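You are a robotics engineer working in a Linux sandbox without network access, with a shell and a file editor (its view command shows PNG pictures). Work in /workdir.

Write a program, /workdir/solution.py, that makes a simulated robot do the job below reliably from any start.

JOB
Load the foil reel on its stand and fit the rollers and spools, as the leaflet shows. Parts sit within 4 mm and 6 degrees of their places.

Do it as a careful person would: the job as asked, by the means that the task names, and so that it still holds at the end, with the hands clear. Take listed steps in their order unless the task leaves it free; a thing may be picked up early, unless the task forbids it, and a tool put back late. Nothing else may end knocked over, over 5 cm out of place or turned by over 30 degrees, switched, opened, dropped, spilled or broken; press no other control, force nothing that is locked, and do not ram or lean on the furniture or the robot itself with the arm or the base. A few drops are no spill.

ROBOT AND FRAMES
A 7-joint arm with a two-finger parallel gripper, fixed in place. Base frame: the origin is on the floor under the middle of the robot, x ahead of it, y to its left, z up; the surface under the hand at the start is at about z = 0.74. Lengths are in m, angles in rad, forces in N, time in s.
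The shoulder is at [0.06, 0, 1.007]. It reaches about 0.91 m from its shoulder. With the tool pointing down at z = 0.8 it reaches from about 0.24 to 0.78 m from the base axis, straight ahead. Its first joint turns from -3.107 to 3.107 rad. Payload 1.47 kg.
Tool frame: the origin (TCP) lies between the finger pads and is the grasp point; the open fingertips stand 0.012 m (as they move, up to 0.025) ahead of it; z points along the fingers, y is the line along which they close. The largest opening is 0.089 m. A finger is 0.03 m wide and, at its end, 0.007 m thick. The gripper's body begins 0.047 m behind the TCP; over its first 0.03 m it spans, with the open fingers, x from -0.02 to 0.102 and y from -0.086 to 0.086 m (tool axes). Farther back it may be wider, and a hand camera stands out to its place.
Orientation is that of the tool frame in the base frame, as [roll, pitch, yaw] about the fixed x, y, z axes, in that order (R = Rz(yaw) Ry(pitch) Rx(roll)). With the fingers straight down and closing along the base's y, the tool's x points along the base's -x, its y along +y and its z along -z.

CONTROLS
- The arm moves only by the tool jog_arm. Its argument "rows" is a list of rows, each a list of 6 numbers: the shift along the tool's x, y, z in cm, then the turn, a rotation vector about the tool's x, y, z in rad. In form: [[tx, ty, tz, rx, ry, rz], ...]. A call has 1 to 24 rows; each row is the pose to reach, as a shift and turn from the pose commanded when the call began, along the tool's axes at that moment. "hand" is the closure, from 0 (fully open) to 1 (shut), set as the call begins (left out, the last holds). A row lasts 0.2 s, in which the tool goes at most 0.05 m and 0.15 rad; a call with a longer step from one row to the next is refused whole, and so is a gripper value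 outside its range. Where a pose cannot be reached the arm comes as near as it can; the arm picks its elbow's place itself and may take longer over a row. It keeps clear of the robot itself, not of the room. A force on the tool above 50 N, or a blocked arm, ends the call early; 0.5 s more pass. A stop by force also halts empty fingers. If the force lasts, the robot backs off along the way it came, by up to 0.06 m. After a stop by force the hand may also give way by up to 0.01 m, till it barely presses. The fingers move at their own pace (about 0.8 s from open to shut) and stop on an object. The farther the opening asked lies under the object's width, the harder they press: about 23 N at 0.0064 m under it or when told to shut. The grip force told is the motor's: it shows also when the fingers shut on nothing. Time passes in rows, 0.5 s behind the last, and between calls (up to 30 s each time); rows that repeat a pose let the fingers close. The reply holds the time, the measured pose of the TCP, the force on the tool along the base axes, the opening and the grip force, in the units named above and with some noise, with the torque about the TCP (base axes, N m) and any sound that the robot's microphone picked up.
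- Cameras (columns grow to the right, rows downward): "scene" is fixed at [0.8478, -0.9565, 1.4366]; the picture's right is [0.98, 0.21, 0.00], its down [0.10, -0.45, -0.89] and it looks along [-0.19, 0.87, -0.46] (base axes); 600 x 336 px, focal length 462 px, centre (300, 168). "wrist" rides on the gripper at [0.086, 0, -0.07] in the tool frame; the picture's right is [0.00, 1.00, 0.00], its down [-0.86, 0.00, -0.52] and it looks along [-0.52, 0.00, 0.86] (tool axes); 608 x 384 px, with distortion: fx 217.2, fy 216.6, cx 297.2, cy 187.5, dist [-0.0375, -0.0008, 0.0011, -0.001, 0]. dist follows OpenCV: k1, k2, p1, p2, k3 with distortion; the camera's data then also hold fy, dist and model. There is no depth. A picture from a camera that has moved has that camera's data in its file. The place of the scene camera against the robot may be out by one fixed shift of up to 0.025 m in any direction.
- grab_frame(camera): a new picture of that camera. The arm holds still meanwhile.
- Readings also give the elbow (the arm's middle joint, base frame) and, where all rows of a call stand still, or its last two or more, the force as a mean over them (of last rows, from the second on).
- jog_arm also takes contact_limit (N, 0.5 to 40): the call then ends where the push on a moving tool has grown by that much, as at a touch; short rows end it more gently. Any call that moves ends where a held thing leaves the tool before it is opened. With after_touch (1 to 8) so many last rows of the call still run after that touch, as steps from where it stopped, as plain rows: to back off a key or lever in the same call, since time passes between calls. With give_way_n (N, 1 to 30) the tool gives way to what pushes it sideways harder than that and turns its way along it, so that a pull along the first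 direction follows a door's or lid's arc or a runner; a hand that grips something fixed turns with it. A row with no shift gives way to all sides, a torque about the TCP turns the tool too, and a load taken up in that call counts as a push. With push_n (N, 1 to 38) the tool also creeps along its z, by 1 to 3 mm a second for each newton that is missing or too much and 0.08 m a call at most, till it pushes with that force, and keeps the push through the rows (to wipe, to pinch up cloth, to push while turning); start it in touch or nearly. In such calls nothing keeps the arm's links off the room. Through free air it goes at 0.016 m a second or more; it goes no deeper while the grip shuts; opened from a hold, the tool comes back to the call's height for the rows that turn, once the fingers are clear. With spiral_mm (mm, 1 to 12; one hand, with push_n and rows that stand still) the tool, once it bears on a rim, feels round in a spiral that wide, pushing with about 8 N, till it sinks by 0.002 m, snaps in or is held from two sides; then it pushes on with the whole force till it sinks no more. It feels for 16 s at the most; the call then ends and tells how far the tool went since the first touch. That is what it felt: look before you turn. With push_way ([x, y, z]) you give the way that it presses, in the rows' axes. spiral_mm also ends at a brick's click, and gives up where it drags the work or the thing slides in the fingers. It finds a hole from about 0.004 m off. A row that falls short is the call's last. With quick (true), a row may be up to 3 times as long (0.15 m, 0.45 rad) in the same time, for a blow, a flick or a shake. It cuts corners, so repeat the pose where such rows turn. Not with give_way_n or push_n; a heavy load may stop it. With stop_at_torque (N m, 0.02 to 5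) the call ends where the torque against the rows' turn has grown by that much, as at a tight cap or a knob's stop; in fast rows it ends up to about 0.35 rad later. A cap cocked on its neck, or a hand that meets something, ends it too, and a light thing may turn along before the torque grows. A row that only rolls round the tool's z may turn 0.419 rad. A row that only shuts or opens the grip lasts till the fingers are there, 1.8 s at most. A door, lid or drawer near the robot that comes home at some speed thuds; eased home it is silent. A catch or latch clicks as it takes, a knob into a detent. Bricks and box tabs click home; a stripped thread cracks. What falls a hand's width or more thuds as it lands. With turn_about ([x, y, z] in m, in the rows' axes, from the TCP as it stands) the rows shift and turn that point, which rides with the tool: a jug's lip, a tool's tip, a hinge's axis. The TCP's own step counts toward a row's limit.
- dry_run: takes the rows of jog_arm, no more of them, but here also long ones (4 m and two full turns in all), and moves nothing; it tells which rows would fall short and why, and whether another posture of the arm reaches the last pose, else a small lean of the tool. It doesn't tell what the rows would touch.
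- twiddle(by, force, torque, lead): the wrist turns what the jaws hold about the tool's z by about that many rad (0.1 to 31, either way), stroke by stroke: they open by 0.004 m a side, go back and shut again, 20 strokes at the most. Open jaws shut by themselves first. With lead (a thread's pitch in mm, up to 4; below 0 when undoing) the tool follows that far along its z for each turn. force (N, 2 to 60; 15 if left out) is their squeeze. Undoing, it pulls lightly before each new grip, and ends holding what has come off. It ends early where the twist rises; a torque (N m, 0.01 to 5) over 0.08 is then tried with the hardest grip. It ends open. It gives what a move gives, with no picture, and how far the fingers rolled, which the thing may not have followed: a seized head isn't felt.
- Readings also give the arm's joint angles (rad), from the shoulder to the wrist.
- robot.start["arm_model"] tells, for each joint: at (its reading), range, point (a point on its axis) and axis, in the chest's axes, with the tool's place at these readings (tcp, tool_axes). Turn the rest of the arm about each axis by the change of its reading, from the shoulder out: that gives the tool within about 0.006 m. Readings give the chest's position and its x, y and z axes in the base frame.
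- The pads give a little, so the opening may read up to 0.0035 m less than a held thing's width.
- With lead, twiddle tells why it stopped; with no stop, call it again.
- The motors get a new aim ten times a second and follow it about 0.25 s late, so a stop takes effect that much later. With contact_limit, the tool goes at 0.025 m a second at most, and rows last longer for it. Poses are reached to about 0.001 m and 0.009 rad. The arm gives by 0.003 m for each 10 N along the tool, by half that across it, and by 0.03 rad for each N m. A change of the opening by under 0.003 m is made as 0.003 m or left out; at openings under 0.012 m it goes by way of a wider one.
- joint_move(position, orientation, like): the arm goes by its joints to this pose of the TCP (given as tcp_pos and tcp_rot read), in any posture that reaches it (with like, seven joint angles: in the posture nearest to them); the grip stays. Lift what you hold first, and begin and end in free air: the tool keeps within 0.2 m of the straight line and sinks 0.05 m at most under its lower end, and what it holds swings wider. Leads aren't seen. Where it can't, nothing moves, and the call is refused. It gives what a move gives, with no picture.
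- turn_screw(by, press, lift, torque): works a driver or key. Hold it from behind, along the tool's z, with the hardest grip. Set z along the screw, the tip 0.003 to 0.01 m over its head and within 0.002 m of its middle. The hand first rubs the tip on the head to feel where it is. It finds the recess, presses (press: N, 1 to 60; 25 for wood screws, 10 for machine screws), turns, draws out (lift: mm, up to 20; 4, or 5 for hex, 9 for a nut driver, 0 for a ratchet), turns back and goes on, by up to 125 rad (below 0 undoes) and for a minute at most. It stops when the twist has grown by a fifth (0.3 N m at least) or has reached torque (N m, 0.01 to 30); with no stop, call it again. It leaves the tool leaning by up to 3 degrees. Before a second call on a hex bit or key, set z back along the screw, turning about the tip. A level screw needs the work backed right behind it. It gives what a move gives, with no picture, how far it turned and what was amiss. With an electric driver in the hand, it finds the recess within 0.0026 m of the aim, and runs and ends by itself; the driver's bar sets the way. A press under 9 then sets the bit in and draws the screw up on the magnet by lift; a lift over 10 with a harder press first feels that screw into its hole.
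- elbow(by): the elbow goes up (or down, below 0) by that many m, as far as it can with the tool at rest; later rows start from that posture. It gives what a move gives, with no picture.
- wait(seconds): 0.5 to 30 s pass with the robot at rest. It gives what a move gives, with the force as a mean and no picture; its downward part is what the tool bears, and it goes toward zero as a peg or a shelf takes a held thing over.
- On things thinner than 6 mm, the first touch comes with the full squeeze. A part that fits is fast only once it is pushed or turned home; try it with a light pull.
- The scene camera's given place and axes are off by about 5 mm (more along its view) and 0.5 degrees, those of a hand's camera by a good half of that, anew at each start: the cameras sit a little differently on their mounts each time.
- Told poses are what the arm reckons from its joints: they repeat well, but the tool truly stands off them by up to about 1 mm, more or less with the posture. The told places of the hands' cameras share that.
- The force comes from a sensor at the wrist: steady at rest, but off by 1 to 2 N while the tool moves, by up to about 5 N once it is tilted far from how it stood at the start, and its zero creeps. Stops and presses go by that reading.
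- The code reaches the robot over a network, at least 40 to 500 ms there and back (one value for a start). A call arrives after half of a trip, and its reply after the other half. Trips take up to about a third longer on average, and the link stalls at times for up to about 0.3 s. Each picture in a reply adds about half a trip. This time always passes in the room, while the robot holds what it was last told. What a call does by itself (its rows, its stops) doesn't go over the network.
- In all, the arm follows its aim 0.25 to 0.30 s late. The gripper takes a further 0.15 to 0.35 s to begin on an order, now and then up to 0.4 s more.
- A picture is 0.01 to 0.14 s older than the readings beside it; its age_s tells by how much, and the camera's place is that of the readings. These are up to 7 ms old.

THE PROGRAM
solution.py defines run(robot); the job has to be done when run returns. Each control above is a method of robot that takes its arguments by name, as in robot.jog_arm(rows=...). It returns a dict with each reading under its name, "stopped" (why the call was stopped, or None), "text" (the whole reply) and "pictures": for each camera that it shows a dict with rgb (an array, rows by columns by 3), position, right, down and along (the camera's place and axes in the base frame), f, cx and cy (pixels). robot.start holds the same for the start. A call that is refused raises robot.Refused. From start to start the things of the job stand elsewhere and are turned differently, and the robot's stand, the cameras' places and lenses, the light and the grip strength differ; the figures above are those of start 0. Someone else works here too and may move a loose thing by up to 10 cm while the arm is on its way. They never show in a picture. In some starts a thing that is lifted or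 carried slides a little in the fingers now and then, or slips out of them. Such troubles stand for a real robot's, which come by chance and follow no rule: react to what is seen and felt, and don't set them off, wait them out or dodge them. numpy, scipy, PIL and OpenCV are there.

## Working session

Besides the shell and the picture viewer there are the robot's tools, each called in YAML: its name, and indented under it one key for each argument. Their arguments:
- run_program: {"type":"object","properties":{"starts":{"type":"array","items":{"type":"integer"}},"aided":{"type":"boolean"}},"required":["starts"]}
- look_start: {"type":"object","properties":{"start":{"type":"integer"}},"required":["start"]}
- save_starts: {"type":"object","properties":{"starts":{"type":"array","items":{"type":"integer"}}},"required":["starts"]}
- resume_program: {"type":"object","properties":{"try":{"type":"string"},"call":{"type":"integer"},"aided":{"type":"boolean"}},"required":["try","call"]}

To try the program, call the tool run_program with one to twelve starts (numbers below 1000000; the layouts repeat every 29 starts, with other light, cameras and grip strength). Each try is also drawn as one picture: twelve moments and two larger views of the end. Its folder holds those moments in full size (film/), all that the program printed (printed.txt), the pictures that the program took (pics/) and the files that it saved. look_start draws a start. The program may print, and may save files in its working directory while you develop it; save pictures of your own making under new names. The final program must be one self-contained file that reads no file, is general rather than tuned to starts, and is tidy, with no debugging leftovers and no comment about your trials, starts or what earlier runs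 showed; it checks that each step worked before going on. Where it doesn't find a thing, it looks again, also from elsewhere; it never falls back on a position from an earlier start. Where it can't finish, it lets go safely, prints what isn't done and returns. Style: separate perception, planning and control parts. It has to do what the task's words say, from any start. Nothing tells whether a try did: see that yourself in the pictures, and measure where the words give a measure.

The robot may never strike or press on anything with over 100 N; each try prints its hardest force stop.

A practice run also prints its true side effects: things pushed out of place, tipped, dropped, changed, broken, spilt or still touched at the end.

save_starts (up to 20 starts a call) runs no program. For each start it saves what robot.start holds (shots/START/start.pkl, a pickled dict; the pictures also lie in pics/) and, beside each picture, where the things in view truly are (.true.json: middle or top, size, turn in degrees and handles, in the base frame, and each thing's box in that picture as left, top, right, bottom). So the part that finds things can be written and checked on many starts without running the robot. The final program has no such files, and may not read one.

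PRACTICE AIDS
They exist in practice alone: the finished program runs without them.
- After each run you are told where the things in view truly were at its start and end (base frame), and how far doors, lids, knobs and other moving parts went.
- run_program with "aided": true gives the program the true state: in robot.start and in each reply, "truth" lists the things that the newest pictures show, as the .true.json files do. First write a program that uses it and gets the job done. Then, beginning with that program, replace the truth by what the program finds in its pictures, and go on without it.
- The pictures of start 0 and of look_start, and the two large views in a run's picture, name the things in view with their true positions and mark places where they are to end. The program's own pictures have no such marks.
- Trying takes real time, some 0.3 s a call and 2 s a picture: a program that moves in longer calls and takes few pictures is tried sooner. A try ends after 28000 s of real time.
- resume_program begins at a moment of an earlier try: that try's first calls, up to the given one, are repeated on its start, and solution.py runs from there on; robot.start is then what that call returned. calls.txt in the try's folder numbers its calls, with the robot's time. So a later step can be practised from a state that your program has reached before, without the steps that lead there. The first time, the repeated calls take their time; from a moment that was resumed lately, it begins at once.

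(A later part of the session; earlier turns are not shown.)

```bash
cd /workdir; cat src/d_planning.py
```

```text
# =============================================================================
# Planning
# =============================================================================

class Kinematics:
    """The arm's joints, from the robot's own description; poses are in the base frame."""

    LOW = np.array([-2.9, -1.0, -0.1, 0.45, -2.9, -1.2, -2.93])
    HIGH = np.array([2.9, 1.9, 0.1, 3.06, 2.9, 2.85, 2.93])
    STRAIGHT_WRIST = 0.2
    MOVING = [0, 1, 3, 4, 5, 6]  # the third joint stays at zero, which keeps the elbow up

    def __init__(self, start):
        model = start["arm_model"]
        chest = pose(np.array(start["chest axes"], float).T, 1000 * np.array(start["chest position"]))
        self.at = np.array(model["at"])
        self.points = apply(chest, 1000 * np.array(model["point"]))
        self.axes = unit(np.array(model["axis"]) @ chest[:3, :3].T)
        self.tool = tool_pose(start)
        self.shoulder = self.points[1]
        self.camera = invert(self.tool) @ View(start["pictures"]["wrist"]).told

    def forward(self, joints):
        """Tool poses, and a point on and the direction of each joint's axis, for rows of joint angles."""
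        T = np.tile(np.eye(4), (len(joints), 1, 1))
        points, axes = [], []
        for point, axis, angle in zip(self.points, self.axes, (joints - self.at).T):
            points.append(T[:, :3, :3] @ point + T[:, :3, 3])
            axes.append(T[:, :3, :3] @ axis)
            cross = np.cross(np.eye(3), axis)
            R = np.eye(3) + np.sin(angle)[:, None, None] * cross + (1 - np.cos(angle))[:, None, None] * (cross @ cross)
            T[:, :3, 3] += np.einsum("nij,nj->ni", T[:, :3, :3], point - R @ point)
            T[:, :3, :3] = T[:, :3, :3] @ R
        return T @ self.tool, np.stack(points, 1), np.stack(axes, 1)

    def track(self, goals, seeds, rounds=16):
        """The joint angles near the seeds that reach the goals, and what each posture costs."""
        joints = np.array(seeds, float)
        joints[:, 2] = 0
        reached = np.zeros(len(joints), bool)
        for _ in range(rounds):
            todo = np.flatnonzero(~reached)
            if not len(todo):
                break
            T, points, axes = self.forward(joints[todo])
            twist = Rotation.from_matrix(goals[todo, :3, :3] @ T[:, :3, :3].transpose(0, 2, 1)).as_rotvec()
            error = np.hstack([(goals[todo, :3, 3] - T[:, :3, 3]) / 300, twist])
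            J = np.concatenate([np.cross(axes, T[:, None, :3, 3] - points) / 300, axes], 2)[:, self.MOVING]
            step = (J @ np.linalg.solve(J.transpose(0, 2, 1) @ J + 2e-4 * np.eye(6), error[..., None]))[..., 0]
            step *= 0.6 / np.maximum(np.abs(step).max(1, keepdims=True), 0.6)
            joints[np.ix_(todo, self.MOVING)] += step
            joints[:, 3] = np.maximum(joints[:, 3], self.LOW[3] - 0.03)
            reached[todo] = np.abs(error).max(1) < 1e-3
        margins = np.column_stack([np.minimum(joints - self.LOW, self.HIGH - joints)[:, self.MOVING],
                                   np.abs(joints[:, 5]) - self.STRAIGHT_WRIST])
        cost = 6 * np.sum(np.maximum(0.35 - margins, 0) ** 2, 1) + 0.05 * joints[:, 4] ** 2 + 0.2 * (joints[:, 5] < 0)
        return joints, np.where(reached & (margins.min(1) > 0), cost, np.inf)

    def solve_with_wrist(self, goals, bend):
        wrist = goals[:, :3, 3] - 230 * goals[:, :3, 2] - self.shoulder
        heading = np.arctan2(wrist[:, 1], wrist[:, 0])
        outward = np.column_stack([np.cos(heading), np.sin(heading), 0 * heading])
        pointing = goals[:, :3, 2]
        ahead, aside = np.sum(pointing * outward, 1), np.cross(outward, pointing)[:, 2]
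        elbow = np.interp(np.linalg.norm(wrist, axis=1), [250, 450, 600, 700], [2.7, 2.0, 1.3, 0.8])
        dip = np.interp(elbow, [0.8, 2.7], [0.3, 1.2])
        seeds = np.column_stack([
            heading, dip + np.pi / 2 - elbow, 0 * heading, elbow,
            np.arctan2(bend * aside, bend * (-np.cos(dip) * pointing[:, 2] - np.sin(dip) * ahead)),
            bend * np.arccos(np.clip(np.cos(dip) * ahead - np.sin(dip) * pointing[:, 2], -0.9, 0.95)), 0 * heading])
        turned = self.forward(seeds)[0][:, :3, :3].transpose(0, 2, 1) @ goals[:, :3, :3]
        seeds[:, 6] = np.arctan2(turned[:, 1, 0] - turned[:, 0, 1], turned[:, 0, 0] + turned[:, 1, 1])
        joints, _ = self.track(goals, seeds)
        joints[:, [4, 6]] = (joints[:, [4, 6]] + np.pi) % (2 * np.pi) - np.pi
        return self.track(goals, joints, 1)

    def solve(self, goals):
        """An easy posture for each goal, and its cost (infinite where there is none)."""
        goals = np.array(goals)
        joints, cost = self.solve_with_wrist(goals, 1)
        poor = np.flatnonzero((cost > 0.5) & (joints[:, 5] < 1.3) & (joints[:, 3] > 1.5))
        if len(poor):
            other, price = self.solve_with_wrist(goals[poor], -1)
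            better = price < cost[poor]
            joints[poor[better]], cost[poor[better]] = other[better], price[better]
        return joints, cost

    def links(self, joints):
        """Centres and radii of balls that cover the wrist and the forearm."""
        T, points, axes = self.forward(joints)
        balls = [(T[:, :3, 3] - back * T[:, :3, 2], 50) for back in (175, 215, 255)]
        balls += [(points[:, 4] - back * axes[:, 4], 55) for back in (70, 150, 230, 310)]
        balls += [(points[:, 4], 72), (points[:, 3], 75)]
        return np.stack([centre for centre, _ in balls], 1), np.array([radius for _, radius in balls])


class Room:
    """How far the points of the work space are from the nearest of some solids, kept on a grid."""

    CORNER, STEP, SHAPE = np.array([-600.0, -270.0, -22.0]), 2.5, np.array([500, 264, 128])
    RANGE, GRAIN = 25.0, 0.2

    def __init__(self, solids, base=None):
        self.grid = np.full(self.SHAPE, self.RANGE / self.GRAIN, np.int8) if base is None else base.grid.copy()
        self.bulky = [solid for solid in solids if solid.reach > 18] + ([] if base is None else base.bulky)
        for solid in solids:
            low, high = (np.clip(np.ceil((corner - self.CORNER) / self.STEP), 0, self.SHAPE).astype(int)
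                         for corner in (solid.corners.min(0) - self.RANGE, solid.corners.max(0) + self.RANGE))
            for x in range(low[0], high[0], 16):
                cells = np.s_[x:min(x + 16, high[0]), low[1]:high[1], low[2]:high[2]]
                distance = solid.distance(self.CORNER + self.STEP * np.moveaxis(np.mgrid[cells], 0, -1))
                self.grid[cells] = np.minimum(self.grid[cells], np.round(np.maximum(distance, -9) / self.GRAIN))

    def gaps(self, cloud, poses):
        """The least distance of the cloud from the solids, at each of the poses."""
        poses = np.array(poses)
        turns = (poses[:, :3, :3] / self.STEP).astype(np.float32)
        cells = turns @ cloud.T.astype(np.float32) + ((poses[:, :3, 3] - self.CORNER) / self.STEP)[..., None].astype(np.float32)
        cells = np.clip(cells, 0, (self.SHAPE - 1).astype(np.float32)[:, None])
        index = (cells + 0.5).astype(np.int32)
        distance = self.grid[index[:, 0], index[:, 1], index[:, 2]].astype(np.float32)
        least = distance.min(1, keepdims=True)
        close = (distance < least + 2 / self.GRAIN) & (np.abs(least * self.GRAIN - 4) < 6)
        distance[close] = ndimage.map_coordinates(self.grid, cells.transpose(1, 0, 2)[:, close], np.float32, order=1)
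        return distance.min(1) * self.GRAIN

    def ball_gap(self, centres, radii):
        return min((solid.distance(centres) - radii).min() for solid in self.bulky)


class Grasp:
    """A way to hold a part: its pose in the tool frame and the opening at which the pads touch it.

    top is the way in the tool frame that had best point up, for a part heavy enough to swing round between the pads.
    """

    def __init__(self, hold, width, cost=0.0, top=(0, 0, 0)):
        self.hold, self.width, self.cost, self.top = hold, width, cost, top


def on_pad(points, tip, margin):
    """The share of the points (tool x and z) that lie on the pad by at least the margin."""
    return np.mean((np.abs(points[:, 0]) < PAD_HALF - margin) & (points[:, 2] < tip - margin)
                   & (points[:, 2] > tip - PAD_LENGTH + margin))


def round_grasps(kind):
    """Grasps across a round stretch, with the tool leaning along the part's axis by various angles."""
    grasps = []
    for (low, high, radius), lean in itertools.product(kind.sections, range(-180, 180, 15)):
        tip, turned = tip_ahead(2 * radius), turn(rad(lean) * Y)
        stretch = np.linspace(max(low, (low + high) / 2 - 18), min(high, (low + high) / 2 + 18), 13)
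        for across, deep in itertools.product((-13, -11, -7, 0, 7, 11, 13), (2.5, 4, 6.5, 10, 15, 21)):
            hold = shift(across, 0, tip - deep) @ turned @ shift(0, 0, -(low + high) / 2)
            line = apply(hold, stretch[:, None] * Z)
            shares = [on_pad(line, tip, margin) for margin in (0, 2, 4, 6)]
            if shares[0] < 0.65:
                continue
            ends = on_pad(line[[0, -1]], tip, 1) if kind is SPOOL else 1  # only its flanges touch the pads
            lever = abs(apply(hold, kind.balance * Z)[0])
            cost = 3 * (1 - np.mean(shares)) + 1.5 * (1 - ends) + 0.01 * lever + 0.3 * abs(np.sin(2 * rad(lean)))
            grasps.append(Grasp(hold, 2 * radius, cost + 0.005 * abs(deep - 12)))
    return grasps


def wall_grasps(kind):
    """Grasps of the reel by its wall, with one corner of a pad in the core and the tool askew so as to pass the shaft.

    The pads are tilted till that corner bears on the core too, and so the reel cannot droop.
    """
    grasps = []
    for (skew, deep, cost), camera, inner in itertools.product(
            ((40, 19, 0.2), (45, 19, 0), (50, 18, 1)), (-1, 1), (-1, 1)):
        a = rad(skew)
        half_chord = deep / np.sin(2 * a)
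        corner = deep * np.tan(a) - half_chord
        level = np.sqrt(kind.bore ** 2 - half_chord ** 2)
        tilt = np.arcsin((np.sqrt(kind.bore ** 2 - corner ** 2) - level) / deep)
        width = (kind.radius - level) * np.cos(tilt)
        pointing = np.array([np.sin(a) * camera, 0, -np.cos(a)])
        tip = np.array([camera * (corner + PAD_HALF * np.cos(a)), width / 2, PAD_HALF * np.sin(a) - deep])
        hold = invert(shift(0, level, kind.half_length) @ turn(tilt * X)
                      @ frame(tip - tip_ahead(width) * pointing, pointing, -camera * inner * np.cross(Y, pointing)))
        grasps.append(Grasp(hold, width, cost, hold[:3, 1]))
    return grasps


def end_grasps(kind):
    """Grasps by the end faces, good only for moving a part to a better place."""
    width = 2 * kind.half_length
    if width > MAX_OPENING - 12:
        return []
    return [Grasp(frame([across, 0, tip_ahead(width) - deep], side * Y), width, 1 + 4 / deep)
            for across, deep, side in itertools.product((-8, 0, 8), (4, 7, 11), (-1, 1))]


@functools.lru_cache(maxsize=None)
def grasps_of(kind):
    """The grasps of a kind in which no more of the hand than the pads comes near it, best first."""
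    grasps = []
    for grasp in wall_grasps(kind) if kind is REEL else round_grasps(kind):
        gap = kind.solid(grasp.hold).distance(hand_cloud(grasp.width + 6)).min()
        if gap > 1.2:
            grasp.cost += 0.4 * max(2.5 - gap, 0)
            grasps.append(grasp)
    return sorted(grasps, key=lambda grasp: grasp.cost)


class Move:
    """A tool pose with its posture; where a part is taken or left, also the opening to come with and the part's path."""

    def __init__(self, tool, joints, cost=0.0):
        self.tool, self.joints, self.cost = tool, joints, cost
        self.gape = self.carry = None


class Load:
    """What travels with the tool: points on it, the way in it that should stay up, and how low it may swing."""

    def __init__(self, cloud, top=(0, 0, 0), floor=TABLE_Z):
        self.cloud, self.top, self.floor = cloud, np.array(top, float), floor


class HoleHunt:
    """Where a hole may be, across the way into it, given the spots at which the part has met its rim."""

    def __init__(self, centre, way, sight):
        axes = frame([0, 0, 0], way, sight)[:3, :2]  # a view places a thing worst along its line of sight
        steps = np.array(list(itertools.product(np.arange(-4, 4.1, 0.25), np.arange(-2.5, 2.6, 0.25))))
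        self.spots = centre + steps @ axes.T
        self.odds = (1 + np.sum((steps / [1.3, 0.7]) ** 2, 1) / 3) ** -2.5

    def after_miss(self, spot):
        """The likeliest spot, now that this one has failed."""
        self.odds *= 1 - 0.92 * np.exp(-(np.linalg.norm(self.spots - spot, axis=1) / 0.85) ** 4)
        return self.spots[self.odds.argmax()]


class Planner:
    """Chooses grasps, postures and paths, in the board frame, from what the scene holds."""

    STAND_OFF, LIFT, FREE = 42.0, 25.0, 18.0
    UP = [shift(LIFT * Z)]
    TAKING, LEAVING = (16, 11, 7), (9, 6, 4)  # by how much the jaws may be wider than the part

    def __init__(self, kinematics, scene):
        self.kinematics, self.scene = kinematics, scene
        self.fixtures = Room([s for s in STAND + HOLDERS if s.reach > 3] + CRADLES + KEEP_OUT + [BOARD, TABLE])
        self.last_room = [], self.fixtures
        self.shunned = []  # tool poses at which a part could not be taken or left

    def shun(self, move):
        self.shunned.append(move.tool)

    def room(self, without=None):
        """The fixtures with all the parts whose places are known, but one."""
        parts = [part for part in self.scene.parts if part.pose is not None and part is not without]
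        state = [(part.kind, part.pose.tobytes()) for part in parts]
        if state != self.last_room[0]:
            self.last_room = state, Room([part.solid() for part in parts], self.fixtures)
        return self.last_room[1]

    def in_base(self, poses):
        return self.scene.board @ np.array(poses)

    def arm_gap(self, room, joints):
        centres, radii = self.kinematics.links(np.array(joints))
        from_column = np.linalg.norm((centres[:, :3] - self.kinematics.shoulder)[..., :2], axis=-1).min() - 150
        return min(room.ball_gap(apply(invert(self.scene.board), centres), radii), from_column)

    def follow(self, poses, joints):
        """The postures along the poses, starting from joints; None where the arm cannot follow."""
        path, cost = self.kinematics.track(self.in_base(poses), np.tile(joints, (len(poses), 1)))
        return path if np.isfinite(cost).all() and np.abs(np.diff(path, axis=0)).max() < 0.3 else None

    def near(self, move, corner):
        """The move that lies off another by corner."""
        tool = corner @ move.tool
        return Move(tool, self.kinematics.track(self.in_base([tool]), [move.joints])[0][0])

    @staticmethod
    def path(tool, corners):
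        """Tool poses along straight legs, through the corners given as moves away from tool."""
        poses = [tool]
        for corner in corners:
< truncated lines 288-324 >
...ost + tight)
        joints = np.zeros(cost.shape + (7,))
        if hopeful.any():
            joints[hopeful], strain = self.kinematics.solve(self.in_base(tools[hopeful]))
            cost[hopeful] += strain
            cost += 3 * np.any(tops, -1) * (joints[..., 5] < 0)  # to flip the wrist would turn the part over
        return [[(cost[g, k] + tight[g, k], Move(tools[g, k], joints[g, k], cost[g, k]))
                 for k in np.argsort(cost[g] + tight[g]) if np.isfinite(cost[g, k] + tight[g, k])]
                for g in range(len(grasps))]

    def vet(self, move, grasp, kind, room, carry, spares):
        """What it costs in tight spots to come with open jaws to a part's pose and to carry it along carry."""
        back, carried = self.path(move.tool, [shift(-self.STAND_OFF * move.tool[:3, 2])]), self.path(move.tool, carry)
        least = room.gaps(hand_cloud(grasp.width), carried).min()
        solid = kind.solid(grasp.hold)
        best = np.inf
        for spare in spares if least > 0.8 else ():
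            gape = min(grasp.width + spare, MAX_OPENING)
            own = min(solid.distance(hand_cloud(gape) - way * Z).min() for way in (0, 8, 16, 28))
            cost = (self.squeeze_cost(min(least, room.gaps(hand_cloud(gape), back).min()))
                    + self.squeeze_cost(own + 6 - min(spares[0] / 2, 5)))
            if own > 1 and cost < best:
                best, move.gape, move.carry = float(cost), gape, carry
        if np.isfinite(best):
            paths = [self.follow(poses, move.joints) for poses in (back, carried)]
            if any(path is None for path in paths) or self.arm_gap(room, np.vstack(paths)) < 8:
                return np.inf
        return best

    def cheapest(self, options, ceiling, *terms):
        best = None
        for hope, move in options:
            if hope >= ceiling - 0.05:
                break
            move.cost += self.vet(move, *terms)
            if move.cost < ceiling:
                best, ceiling = move, move.cost
        return best

    def transfer(self, part, grasps, source, lift, goals, carry, room):
        """The best of the grasps to take the part from source to one of the goals: (grasp, take, leave).

        lift and carry lead from the source and from the goal into free air.
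        """
        sources, goals = self.spins(self.both_ways(source, part.kind is REEL)), self.spins(goals)
        best, ceiling, patience = None, np.inf, 4
        for first in range(0, len(grasps), 30):
            batch = grasps[first:first + 30]
            patience -= best is not None
            if batch[0].cost > ceiling - 0.2 or patience == 0:
                break
            pairs = [(g, t) for g, t in zip(batch, self.options(batch, sources, room)) if t]
            leaves = self.options([g for g, _ in pairs], goals, room) if pairs else []
            hopes = [(g.cost + t[0][0] + s[0][0], g, t, s) for (g, t), s in zip(pairs, leaves) if s]
            for hope, grasp, takes, leaves in sorted(hopes, key=lambda entry: entry[0]):
                if hope > ceiling - 0.1:
                    break
                left = ceiling - grasp.cost
                take = self.cheapest(takes, left - leaves[0][0], grasp, part.kind, room, lift, self.TAKING)
                leave = take and self.cheapest(leaves, left - take.cost, grasp, part.kind, room, carry, self.LEAVING)
                if leave:
                    best, ceiling = (grasp, take, leave), grasp.cost + take.cost + leave.cost
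        return best

    def lift(self, part, room):
        """The short straight move that best frees the part from what it lies on or under."""
        if part.engaged:
            return [shift((part.errors(part.pose)[0] - part.run) * part.way)]
        ways = [Z] + [unit(way) for way in itertools.product((-1, 0, 1), (-1, 0, 1), (1, 0.15)) if any(way[:2])]
        cloud = apply(part.pose, part.kind.cloud)
        gaps = np.array([room.gaps(cloud, [shift(length * way) for length in np.linspace(0, self.LIFT, 6)]) for way in ways])
        merit = 3 * np.minimum(gaps - gaps[:, :1], 0).min(1) + np.minimum(gaps[:, -1], 5) + 5 * np.array(ways)[:, 2]
        return [shift(self.LIFT * ways[merit.argmax()])]

    def plan(self, part, source=None):
        """How to take the part from where it is straight to its seat; None if no grasp does both."""
        room = self.room(part)
        if source is not None:
            lift = self.UP
        else:
            source, lift = part.pose, [part.home_from(part.pose)] if part.engaged else self.lift(part, room)
        return self.transfer(part, grasps_of(part.kind), source, lift,
                             self.both_ways(part.goal, part.kind.reversible), part.lead_in, room)

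    def leaving(self, part, grasp, goals, carry, like=None):
        """How to leave a part, held as it is, at one of the goals, preferably with the tool much as in like."""
        room, spins = self.room(part), self.spins(goals)
        if like is not None:
            at = like.tool @ grasp.hold
            goal = max(goals, key=lambda goal: goal[:3, 2] @ at[:3, 2])
            tool = frame(goal[:3, 3], goal[:3, 2], at[:3, 0]) @ invert(grasp.hold)
            move = Move(tool, self.kinematics.track(self.in_base([tool]), [like.joints])[0][0])
            if np.isfinite(self.vet(move, grasp, part.kind, room, carry, self.LEAVING)):
                return move
        return self.cheapest(self.options([grasp], spins, room)[0], np.inf, grasp, part.kind, room, carry, self.LEAVING)

    def free_spots(self, part, near):
        """A few spots on the board that have room for the part and are easy to reach, best first."""
        foot = apply(invert(self.scene.board), self.kinematics.shoulder)
        spots = np.array([(x, y, 0.0) for x in range(-380, 381, 20) for y in range(-120, 121, 20)])
        others = [s for s in self.scene.solids(part) if s.reach > 3]
        clear = np.min([solid.distance(spots + 5 * Z) for solid in others], 0) - part.kind.body.reach
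        merit = np.minimum(clear, 55) - 0.15 * np.abs(np.linalg.norm((spots - foot)[:, :2], axis=1) - 560)
        merit -= 0.02 * np.linalg.norm(spots - near, axis=1)
        chosen = []
        for k in np.argsort(-merit):
            if clear[k] > 8 and len(chosen) < 3 and all(np.linalg.norm(spots[k] - spot) > 70 for spot in chosen):
                chosen.append(spots[k])
        return chosen

    def over_free_spot(self, part, tool, joints):
        """A move that takes the tool, turned as it is, to well above a free spot."""
        spots = self.free_spots(part, tool[:3, 3]) or [tool[:3, 3]]
        return self.near(Move(tool, joints), shift(spots[0] + (2 * part.kind.body.reach + 40) * Z - tool[:3, 3]))

    def resting_places(self, part, near):
        """Lists of poses in which the part could be set down, each list at one free spot."""
        places = [[shift(spot + height * Z) @ turn(yaw * Z) @ turn(rad(tilt) * Y)
                   for yaw in (rad(np.arange(0, 360, 45)) if tilt % 180 else [0])]
                  for spot, (tilt, height) in itertools.product(self.free_spots(part, near), part.kind.rests[:2])]
        return [[part.cradle]] + places if part.kind is REEL else places

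    def relocation(self, part):
        """How to take the part and set it down where a straight plan exists; None if there is no such way."""
        kind, room = part.kind, self.room(part)
        lift = self.lift(part, room)
        grasps = sorted(grasps_of(kind) + end_grasps(kind), key=lambda grasp: grasp.cost)
        options = self.options(grasps, self.spins(self.both_ways(part.pose, kind is REEL)), room)
        grasps = [grasp for grasp, takes in zip(grasps, options)
                  if self.cheapest(takes[:6], np.inf, grasp, kind, room, lift, self.TAKING)]
        for places in self.resting_places(part, part.pose[:3, 3]) if grasps else ():
            goals = [goal for place in places if self.plan(part, place) for goal in self.both_ways(place, kind.reversible)]
            plan = goals and self.transfer(part, grasps, part.pose, lift, goals, self.UP, room)
            if plan:
                return plan
        return None

    # ----- looking and travelling

    def sights(self, part):
        """Sights (target, azimuth, dip, distance) of the whole part, slantwise to its axis, the most open ones first."""
        target, distance = part.pose[:3, 3], 130 + 1.5 * part.kind.body.reach
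        outward = unit(target - apply(invert(self.scene.board), self.kinematics.shoulder))
        points, hiders = apply(part.pose, part.kind.cloud[::3]), self.scene.solids(part) + [BOARD]

        def merit(way):
            hidden = np.any([solid.hides(target - distance * heading(*way), points) for solid in hiders], 0)
            return 0.15 * heading(*way) @ outward - 0.002 * way[1] - hidden.mean()

        axis = np.degrees(np.arctan2(part.pose[1, 2], part.pose[0, 2]))
        ways = sorted(itertools.product(axis + np.arange(45, 360, 90), (55, 75)), key=merit, reverse=True)
        return [(target, azimuth, dip, distance) for azimuth, dip in ways[:4]]

    def lookout(self, target, azimuth, dip, distance, joints, cloud):
        """A pose from which the hand's camera sees the target from about that far, looking about that way."""
        aim, room = frame(target, heading(azimuth, dip)), self.room()
        views = [(aim @ turn(rad(off) * np.array([np.cos(side), np.sin(side), 0])) @ turn(roll * Z)
                  @ shift(0, 0, -distance * far) @ turn(-rad(10) * X), 0.04 * off + 2 * (far - 1))
                 for off in (0, 15, 30) for side in rad(np.arange(0, 360 if off else 1, 60))
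                 for roll in rad(np.arange(0, 360, 20)) for far in (1, 1.2, 1.5)]
        tools = np.array([camera for camera, _ in views]) @ invert(self.kinematics.camera)
        postures, cost = self.kinematics.solve(self.in_base(tools))
        cost += [price for _, price in views] + 0.7 * (1 + tools[:, 2, 2]) + 0.1 * np.abs(postures - joints).max(1)
        for k in np.argsort(cost)[:np.isfinite(cost).sum()]:
            if room.gaps(cloud[::3], tools[[k]])[0] > self.FREE + 2 and self.arm_gap(room, postures[[k]]) > 25:
                return Move(tools[k], postures[k])
        return None

    def floors(self, held):
        """How low the hand may swing: clear of loose parts wherever they may be, else of the missing ones, else at all."""
        loose = [part for part in self.scene.parts if part is not held and not part.seated]
        missing = [part for part in loose if part.pose is None]
        return sorted({max([2 * part.kind.radius + 15 for part in parts], default=TABLE_Z)
                       for parts in ([] if held else loose, missing, [])}, reverse=True)

    def is_straight_run(self, tool, joints, goal, cloud):
        """Whether the tool may go straight from where it is to a goal close by."""
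        if angle_of(tool, goal.tool) > 0.45 or np.linalg.norm((goal.tool - tool)[:3, 3]) > 150:
            return False
        poses = self.path(tool, [goal.tool @ invert(tool)])
        gaps = self.room().gaps(cloud, poses)
        return gaps.min() > min(gaps[0] - 0.5, gaps[-1] - 0.5, 3) and self.follow(poses, joints) is not None

    def exits(self, move, load, room):
        """Ways straight out into free air from a move, as (cost, the move at their end)."""
        gap = room.gaps(load.cloud, [move.tool])[0]
        headroom = apply(move.tool, load.cloud)[:, 2].min() - load.floor
        found = [(0, move)] if gap > self.FREE and headroom > 0 else []
        others = [unit(way) for way in itertools.product((-1, 0, 1), (-1, 0, 1), (0, 1)) if any(way[:2])]
        for rank, way in enumerate([Z, -move.tool[:3, 2]] + others):
            poses = [shift(length * way) @ move.tool for length in range(0, 211, 7)]
            gaps = room.gaps(load.cloud[::2], poses)
            joints, cost = self.kinematics.track(self.in_base(poses), np.tile(move.joints, (len(poses), 1)))
            jumps = np.abs(np.diff(joints, axis=0, prepend=joints[:1])).max(1)
            sound = np.cumprod((gaps > min(gap - 0.5, 6)) & np.isfinite(cost) & (jumps < 0.25))
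            found += [(7 * k + 15 * min(rank, 2), Move(poses[k], joints[k])) for k in (2, 4, 7, 11, 16, 22, 30)
                      if sound[k] and gaps[k] > self.FREE and headroom + 7 * k * way[2] > 0]
        return sorted(found, key=lambda entry: entry[0])

    def swing_is_free(self, corners, load, room):
        """Whether the arm may go by its joints through these postures."""
        joints = np.vstack([np.linspace(a, b, int(np.abs(b - a).max() / 0.025) + 2) for a, b in zip(corners, corners[1:])])
        tools = invert(self.scene.board) @ self.kinematics.forward(joints)[0]
        upright = tools[:, 2, :3] @ load.top
        return (tools[:, 2, 3].min() > TABLE_Z and tools[:, 2, 2].max() < 0.4 and upright.min() > upright[[0, -1]].min() - 0.25
                and (tools[:, 2, :3] @ load.cloud[::4].T + tools[:, 2, 3:]).min() > load.floor - 8
                and all(room.gaps(load.cloud[::4], tools[k::5]).min() > self.FREE - 4 for k in range(min(5, len(tools))))
                and self.arm_gap(room, joints[::2]) > 10)

    def route(self, start, goal, load, room):
        """A way from start to goal: (end of the straight way out, postures to swing through, start of the way in)."""
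        pairs = [(a + b + 0.5 * max(a, b), out, entry)
                 for (a, out), (b, entry) in itertools.product(self.exits(start, load, room), self.exits(goal, load, room))]
        pairs.sort(key=lambda pair: pair[0])
        chance = np.random.default_rng(0)
        for spread in (0.12, 0.3, 0.6) if pairs else ():
            routes = [(cost, out, [], entry) for cost, out, entry in (pairs[:60] if spread < 0.2 else pairs[60::7][:100])]
            for _ in range(400):
                cost, out, entry = pairs[int(min(len(pairs), 2000 * spread) * chance.random() ** 2)]
                bend = spread * (chance.normal(size=7) * [0.7, 1, 0, 1, 1, 1, 0.5] - [0, 0.7, 0, 0, 0, 0, 0])
                via = out.joints + chance.uniform(0.3, 0.7) * (entry.joints - out.joints) + bend
                if np.all((via > self.kinematics.LOW + 0.05) & (via < self.kinematics.HIGH - 0.05)) and abs(via[5]) > 0.3:
                    routes.append((cost + 30 + 250 * np.linalg.norm(bend), out, [via], entry))
            for _, out, vias, entry in sorted(routes, key=lambda route: route[0]):
                corners = [out.joints] + vias + [entry.joints]
                if self.swing_is_free(corners, load, room):
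                    legs = zip(corners, corners[1:])
                    return out, [q for a, b in legs for q in np.linspace(a, b, self.pieces(a, b) + 1)[1:]], entry
        return None

    @staticmethod
    def pieces(start, end):
        """Into how many moves a swing is cut, so that each stays near a straight line."""
        return int(np.max(np.abs(end - start) / [0.9, 0.9, 0.9, 1.2, 1.2, 1.2, 3.0])) + 1
```

```bash
cd /workdir; sed -n 283,328p src/d_planning.py
```

```text
    @staticmethod
    def path(tool, corners):
        """Tool poses along straight legs, through the corners given as moves away from tool."""
        poses = [tool]
        for corner in corners:
            start, end = poses[-1], corner @ tool
            count = int(np.linalg.norm((end - start)[:3, 3]) / 8) + 1
            poses += [between(start, end, (k + 1) / count) for k in range(count)]
        return poses

    # ----- taking and leaving parts

    @staticmethod
    def both_ways(at, reversible):
        return [at, at @ turn(np.pi * X)] if reversible else [at]

    @staticmethod
    def spins(poses):
        """The poses turned all round their z axes, one of each with its x axis as far up as it goes."""
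        return np.array([at @ turn(roll * Z) for at in poses for roll in
                         np.arctan2(at[2, 1], at[2, 0]) * (abs(at[2, 2]) < 0.95) + rad(np.arange(0, 360, 10))])

    @staticmethod
    def squeeze_cost(gap):
        return np.where(gap > 0.8, 0.05 * np.maximum(6 - gap, 0) ** 2, np.inf)

    def options(self, grasps, spins, room):
        """For each grasp, the tool poses on the spins that are free and in reach, cheapest first."""
        tools = spins[None] @ np.array([invert(grasp.hold) for grasp in grasps])[:, None]
        up = tools[..., 2, :]
        tops = np.array([[grasp.top] for grasp in grasps])
        heel = np.sum(tops * (tops - up[..., :3]), -1)
        cost = 0.5 * (1 + up[..., 2]) + 0.3 * np.abs(up[..., 1]) + np.maximum(-up[..., 0], 0) + 6 * heel
        cost[(up[..., 2] > 0.2) | (up[..., 3] - 47 * up[..., 2] - 40 * np.abs(up[..., 1]) < TABLE_Z)] = np.inf
        for tool in self.shunned:
            cost += 1.5 * (np.abs((tools - tool) * [1, 1, 1, 0.02]).max((-2, -1)) < 0.3)
        tight = np.zeros(cost.shape)
        for k, grasp in enumerate(grasps):
            hopeful = np.isfinite(cost[k])
            if hopeful.any():
                tight[k, hopeful] = self.squeeze_cost(room.gaps(hand_cloud(grasp.width + 4)[::3], tools[k, hopeful]))
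        hopeful = np.isfinite(cost + tight)
        joints = np.zeros(cost.shape + (7,))
        if hopeful.any():
            joints[hopeful], strain = self.kinematics.solve(self.in_base(tools[hopeful]))
            cost[hopeful] += strain
```

```bash
cd /workdir; cat src/e_control.py
```

```text
# =============================================================================
# Control
# =============================================================================

class Setback(Exception):
    """A step did not work; the part is tried again from a fresh look."""


class Arm:
    """The robot's controls, in mm and poses of the base frame."""

    MOST_ROWS = 24

    def __init__(self, robot):
        self.robot, self.reading = robot, robot.start

    @property
    def tool(self):
        return tool_pose(self.reading)

    @property
    def joints(self):
        return np.array(self.reading["joint angles"], float)

    @property
    def opening(self):
        return 1000 * self.reading["opening"]

    @property
    def force(self):
        return np.array(self.reading["ft_force"], float)

    def call(self, control, **arguments):
        """Uses one of the controls; tells whether the call ran to its end."""
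        try:
            self.reading = control(**arguments)
        except self.robot.Refused as refusal:
            raise Setback(f"the robot refused a move ({refusal})") from refusal
        return not self.reading["stopped"]

    def jog(self, poses, **options):
        """Goes through the poses, one to a row."""
        steps = [invert(self.tool) @ at for at in poses]
        rows = [[*map(float, step[:3, 3] / 10), *map(float, turn_vector(step))] for step in steps]
        return self.call(self.robot.jog_arm, rows=rows, **options)

    def glide(self, goal, stride, **options):
        """Goes straight to the goal, by stride mm a row; tells whether nothing stopped it."""
        while True:
            start = self.tool
            way = invert(start) @ goal
            count = int(max(np.linalg.norm(way[:3, 3]) / stride, np.linalg.norm(turn_vector(way)) / 0.04)) + 1
            if not self.jog([between(start, goal, (k + 1) / count) for k in range(min(count, self.MOST_ROWS))], **options):
                return False
            if count <= self.MOST_ROWS:
                return True
            if np.abs(self.tool - start).max() < min(stride, 0.3):
                return False

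    def swing(self, goal, joints):
        orientation = Rotation.from_matrix(goal[:3, :3]).as_euler("xyz")
        return self.call(self.robot.joint_move, position=(goal[:3, 3] / 1000).tolist(), orientation=orientation.tolist(),
                         like=joints.tolist())

    def set_opening(self, opening):
        self.jog([self.tool], hand=float(np.clip(1 - opening / MAX_OPENING, 0, 1)))

    def pause(self):
        self.call(self.robot.wait, seconds=0.5)

    def view(self, opening=None):
        picture = self.robot.grab_frame(camera="wrist")["pictures"]["wrist"]
        return View(picture, self.tool, self.opening if opening is None else opening)


class Hand:
    """Moves about the board, looks, and takes and leaves parts; poses are in the board frame."""

    STIFFNESS = 6.7  # N for each mm that the arm gives sideways

    def __init__(self, arm, scene, planner):
        self.arm, self.scene, self.planner = arm, scene, planner
        self.board = None                # the board's pose by the newest view
        self.part = self.grasp = None    # what the hand holds, and how

    # ----- moving

    @property
    def tool(self):
        return invert(self.board) @ self.arm.tool

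    def cloud(self):
        cloud = hand_cloud(max(self.arm.opening, 19))
        return np.vstack([cloud, apply(self.grasp.hold, self.part.kind.cloud)]) if self.part else cloud

    def mind_grip(self):
        """Notices a part that has left the fingers, and draws them clear of wherever it went."""
        if self.part and self.arm.opening < 0.6 * self.grasp.width:
            part = self.part
            self.let_go(min(self.grasp.width + 4, MAX_OPENING))
            part.lose(part.pose)
            raise Setback("it slipped out of the fingers")

    def glide(self, tool, stride, limit):
        """Goes straight to a pose unless the push on the tool grows by the limit; tells whether it got there."""
        free = self.arm.glide(self.board @ tool, stride, **({"contact_limit": limit} if limit else {}))
        if self.part and not free:
            self.arm.pause()
        self.mind_grip()
        return free

    def step(self, tool):
        """A move of a few mm, to ease a push or to correct the aim."""
        self.glide(tool, 1.5, None)

    def travel(self, goal):
        """Goes to the goal through free air, if it can high enough to pass over things whose place is in doubt."""
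        start, room = Move(self.tool, self.arm.joints), self.planner.room()
        top = self.grasp.top if self.part else (0, 0, 0)
        routes = (self.planner.route(start, goal, Load(self.cloud(), top, floor), room)
                  for floor in self.planner.floors(self.part))
        route = next(filter(None, routes), None)
        if route is None:
            raise Setback("there is no free way there")
        out, postures, entry = route
        done = out is start or self.glide(out.tool, 5, 12)
        poses = list(self.planner.kinematics.forward(np.array(postures))[0][:-1]) + [self.board @ entry.tool]
        done = done and all(self.arm.swing(at, joints) for at, joints in zip(poses, postures))
        if not (done and (entry is goal or self.glide(goal.tool, 5, 8))):
            self.arm.pause()
            self.mind_grip()
            raise Setback("the arm was stopped on its way")

    def back_off(self, aside=(0, 0, 0)):
        """Draws the open fingers clear of what they are round."""
        goal = shift(aside) @ self.tool @ shift(0, 0, -self.planner.STAND_OFF)
        return any(self.glide(goal, 4, limit) for limit in (8, 12, 16))

    # ----- looking

    def look(self):
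        self.mind_grip()
        held = [(self.part.kind, self.grasp.hold)] if self.part else []
        view = self.scene.register(self.arm.view(self.arm.opening + (1 if self.part else 0)), held)
        self.board = view.board
        return view

    def views_of(self, *sights, look=None):
        """Views from those of the sights (target, azimuth, dip, distance) that the arm can get to."""
        views = []
        for sight in sights:
            move = self.planner.lookout(*sight, self.arm.joints, self.cloud())
            if move is not None:
                with contextlib.suppress(Setback):
                    self.travel(move)
                    views.append((look or self.look)())
        return views

    # ----- taking and leaving a part

    def close_in(self, part, move, views):
        """Comes up to the part, looks at it closely and goes on to the move; gives the pose aimed at."""
        def short_of(distance):
            return part.pose @ invert(expected) @ move.tool @ shift(0, 0, -distance)

        expected, stand_off = part.pose, self.planner.STAND_OFF
        self.arm.set_opening(move.gape)
        try:
            self.travel(self.planner.near(move, shift(-stand_off * move.tool[:3, 2])))
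        except Setback:
            self.planner.shun(move)
            raise
        part.pose = self.scene.close_check(part, self.look(), views)
        if part.pose is None:
            part.lose(expected)
            raise Setback("it is not where it was")
        if np.abs(apply(part.pose, part.kind.cloud) - apply(expected, part.kind.cloud)).max() > 4:
            raise Setback("it has moved")
        self.glide(short_of(stand_off - 4), 3, 6)
        if not (self.glide(short_of(12), 3, 6) and self.glide(short_of(0), 1.5, 5)):
            if np.linalg.norm((self.tool - short_of(0))[:3, 3]) > 2:
                self.back_off()
                self.planner.shun(move)
                raise Setback("the fingers touched something")
            self.step(self.tool @ shift(0, 0, -0.7))
        return short_of(0)

    def pick(self, part, grasp, take, views):
        aimed = self.close_in(part, take, views)
        self.arm.set_opening(0)
        self.arm.pause()
        if abs(self.arm.opening - grasp.width + 0.7) > 3.5:
            self.arm.set_opening(take.gape)
            self.back_off()
            self.planner.shun(take)
            raise Setback("the fingers did not close on it")
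        miss = invert(self.tool) @ aimed  # the pads centre the part and square it, but leave the rest of the miss
        hold = shift(miss[:3, 3] * [1, 0, 1]) @ turn(turn_vector(miss) * Y) @ grasp.hold
        self.part, self.grasp = part, Grasp(hold, grasp.width, top=grasp.top)
        part.pose = None

    def lift(self, carry):
        gripped = self.tool
        for corner in carry:
            any(self.glide(corner @ gripped, 3, limit) for limit in (15, 20))

    def let_go(self, gape, aside=(0, 0, 0)):
        self.part.pose = self.tool @ self.grasp.hold
        self.part = self.grasp = None
        self.arm.set_opening(gape)
        self.back_off(aside)

    def aim(self, leave, goals, corner):
        """Brings the held part to a corner of its path to a goal, by how it shows in the hand; gives the move onto the goal."""
        part, grasp = self.part, self.grasp
        for _ in range(4):
            start = self.planner.near(leave, corner)
            if self.planner.is_straight_run(self.tool, self.arm.joints, start, self.cloud()):
                self.glide(start.tool, 5, 8)
            else:
                self.travel(start)
            before = apply(grasp.hold, part.kind.cloud)
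            hold = self.scene.fit_held(part, grasp.hold, self.look())
            if hold is None:
                raise Setback("it does not show in the hand as it should")
            grasp.hold = hold
            leave = self.planner.leaving(part, grasp, goals, leave.carry, leave)
            if leave is None:
                raise Setback("it lies badly in the hand")
            if np.abs(apply(hold, part.kind.cloud) - before).max() < 2.5 and angle_of(self.tool, corner @ leave.tool) < 0.3:
                return leave
        raise Setback("it does not keep still in the hand")

    def put_down(self, leave, goal):
        """Lowers the held part at the goal until it bears on the board, and lets it go."""
        above = self.planner.UP[0]
        self.travel(self.planner.near(leave, above))
        with contextlib.suppress(Setback):
            leave = self.aim(leave, [goal], above)
        if self.part:
            if self.glide(above @ leave.tool, 3, 6) and self.glide(shift(3 * Z) @ leave.tool, 2, 5):
                self.glide(shift(-9 * Z) @ leave.tool, 0.5, 2.5)
            self.let_go(leave.gape)

    def empty(self):
        """Sets down what the hand still holds."""
        part = self.part
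        for places in self.planner.resting_places(part, self.tool[:3, 3]) if part else ():
            goals = [goal for place in places for goal in self.planner.both_ways(place, part.kind.reversible)]
            leave = self.planner.leaving(part, self.grasp, goals, self.planner.UP)
            if leave is not None:
                with contextlib.suppress(Setback):
                    self.put_down(leave, leave.tool @ self.grasp.hold)
            if self.part is None:
                return
        if self.part:
            with contextlib.suppress(Setback):
                self.travel(self.planner.over_free_spot(part, self.tool, self.arm.joints))
            with contextlib.suppress(Setback):
                self.glide(shift(-300 * Z) @ self.tool, 2, 4)
                self.let_go(min(self.grasp.width + 10, MAX_OPENING))

    # ----- seating a part

    def insert(self, home):
        """Runs the held part along its way until the tool is at home; tells whether it got there."""
        def place():
            offset = self.tool[:3, 3] - home[:3, 3]
            return -offset @ way, offset - (offset @ way) * way

        part = self.part
        way, pressed = part.way, part.threaded and not part.short
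        beyond = 4 if pressed else 0 if part.short else 1
        self.arm.pause()
        tare, (left, _) = self.arm.force, place()
        centre, hunt, rim, shove = np.zeros(3), None, np.inf, 12
        for _ in range(28):
            entering = left > part.run - 36
            slow = entering or left < 12
            to = max(left - (14 if part.threaded else 7), -beyond) if slow else max(left - 45, 8)
            limit = shove if part.threaded and not entering else 6
            free = self.glide(shift(centre - to * way) @ home, 0.6 if slow else 2.5, limit)
            push, (left, beside) = (self.arm.force - tare) @ self.board[:3, :3], place()
            note("insert", left=left, free=free, push=push, beside=beside)
            resistance, blocked = -push @ way, not free or -push @ way > limit
            if (left < 2.2 and (blocked or to == -beyond)) or (left < 0.4 and not pressed):
                self.step(shift(-max(resistance, 0) / self.STIFFNESS * way) @ self.tool)
                return True
            sideways = push + resistance * way
            if np.linalg.norm(sideways) > (4 if blocked else 1.5):
                centre = beside + sideways / self.STIFFNESS
            elif blocked:
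                if left < rim - 3:
                    hunt, rim = HoleHunt(centre, way, (home @ self.planner.kinematics.camera)[:3, 2]), left
                centre = hunt.after_miss(beside)
            if blocked:
                shove = min(shove + 4, 24)
                self.step(shift(-1.5 * way) @ self.tool)
                self.step(shift(centre - (left + 4) * way) @ home)
                left, _ = place()
        any(self.glide(shift(centre - part.run * way) @ home, 2.5, limit) for limit in (15, 20, 25))
        return False

    def seat(self, leave, engaged):
        """Takes the held part to its seat, by way of its lead-in unless it is on the last run already, and lets it go."""
        part = self.part
        goals = self.planner.both_ways(part.goal, part.kind.reversible)
        inner, outer = part.lead_in[0], part.lead_in[1:]
        home = engaged and self.insert(part.home_from(self.tool @ self.grasp.hold) @ self.tool)
        for corner in () if engaged else outer[::-1]:
            leave = self.aim(leave, goals, corner)
        try:
            for _ in range(3):
                if not home:
                    leave = self.aim(leave, goals, inner)
                    self.step(inner @ leave.tool)
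                    home = self.insert(leave.tool)
            if not home:
                raise Setback("it would not go in")
        except Setback:
            if self.part:
                self.planner.shun(leave)
                for corner in outer:
                    self.glide(corner @ leave.tool, 5, 15)
            raise
        self.let_go(leave.gape, -2 * part.way * part.threaded)
```

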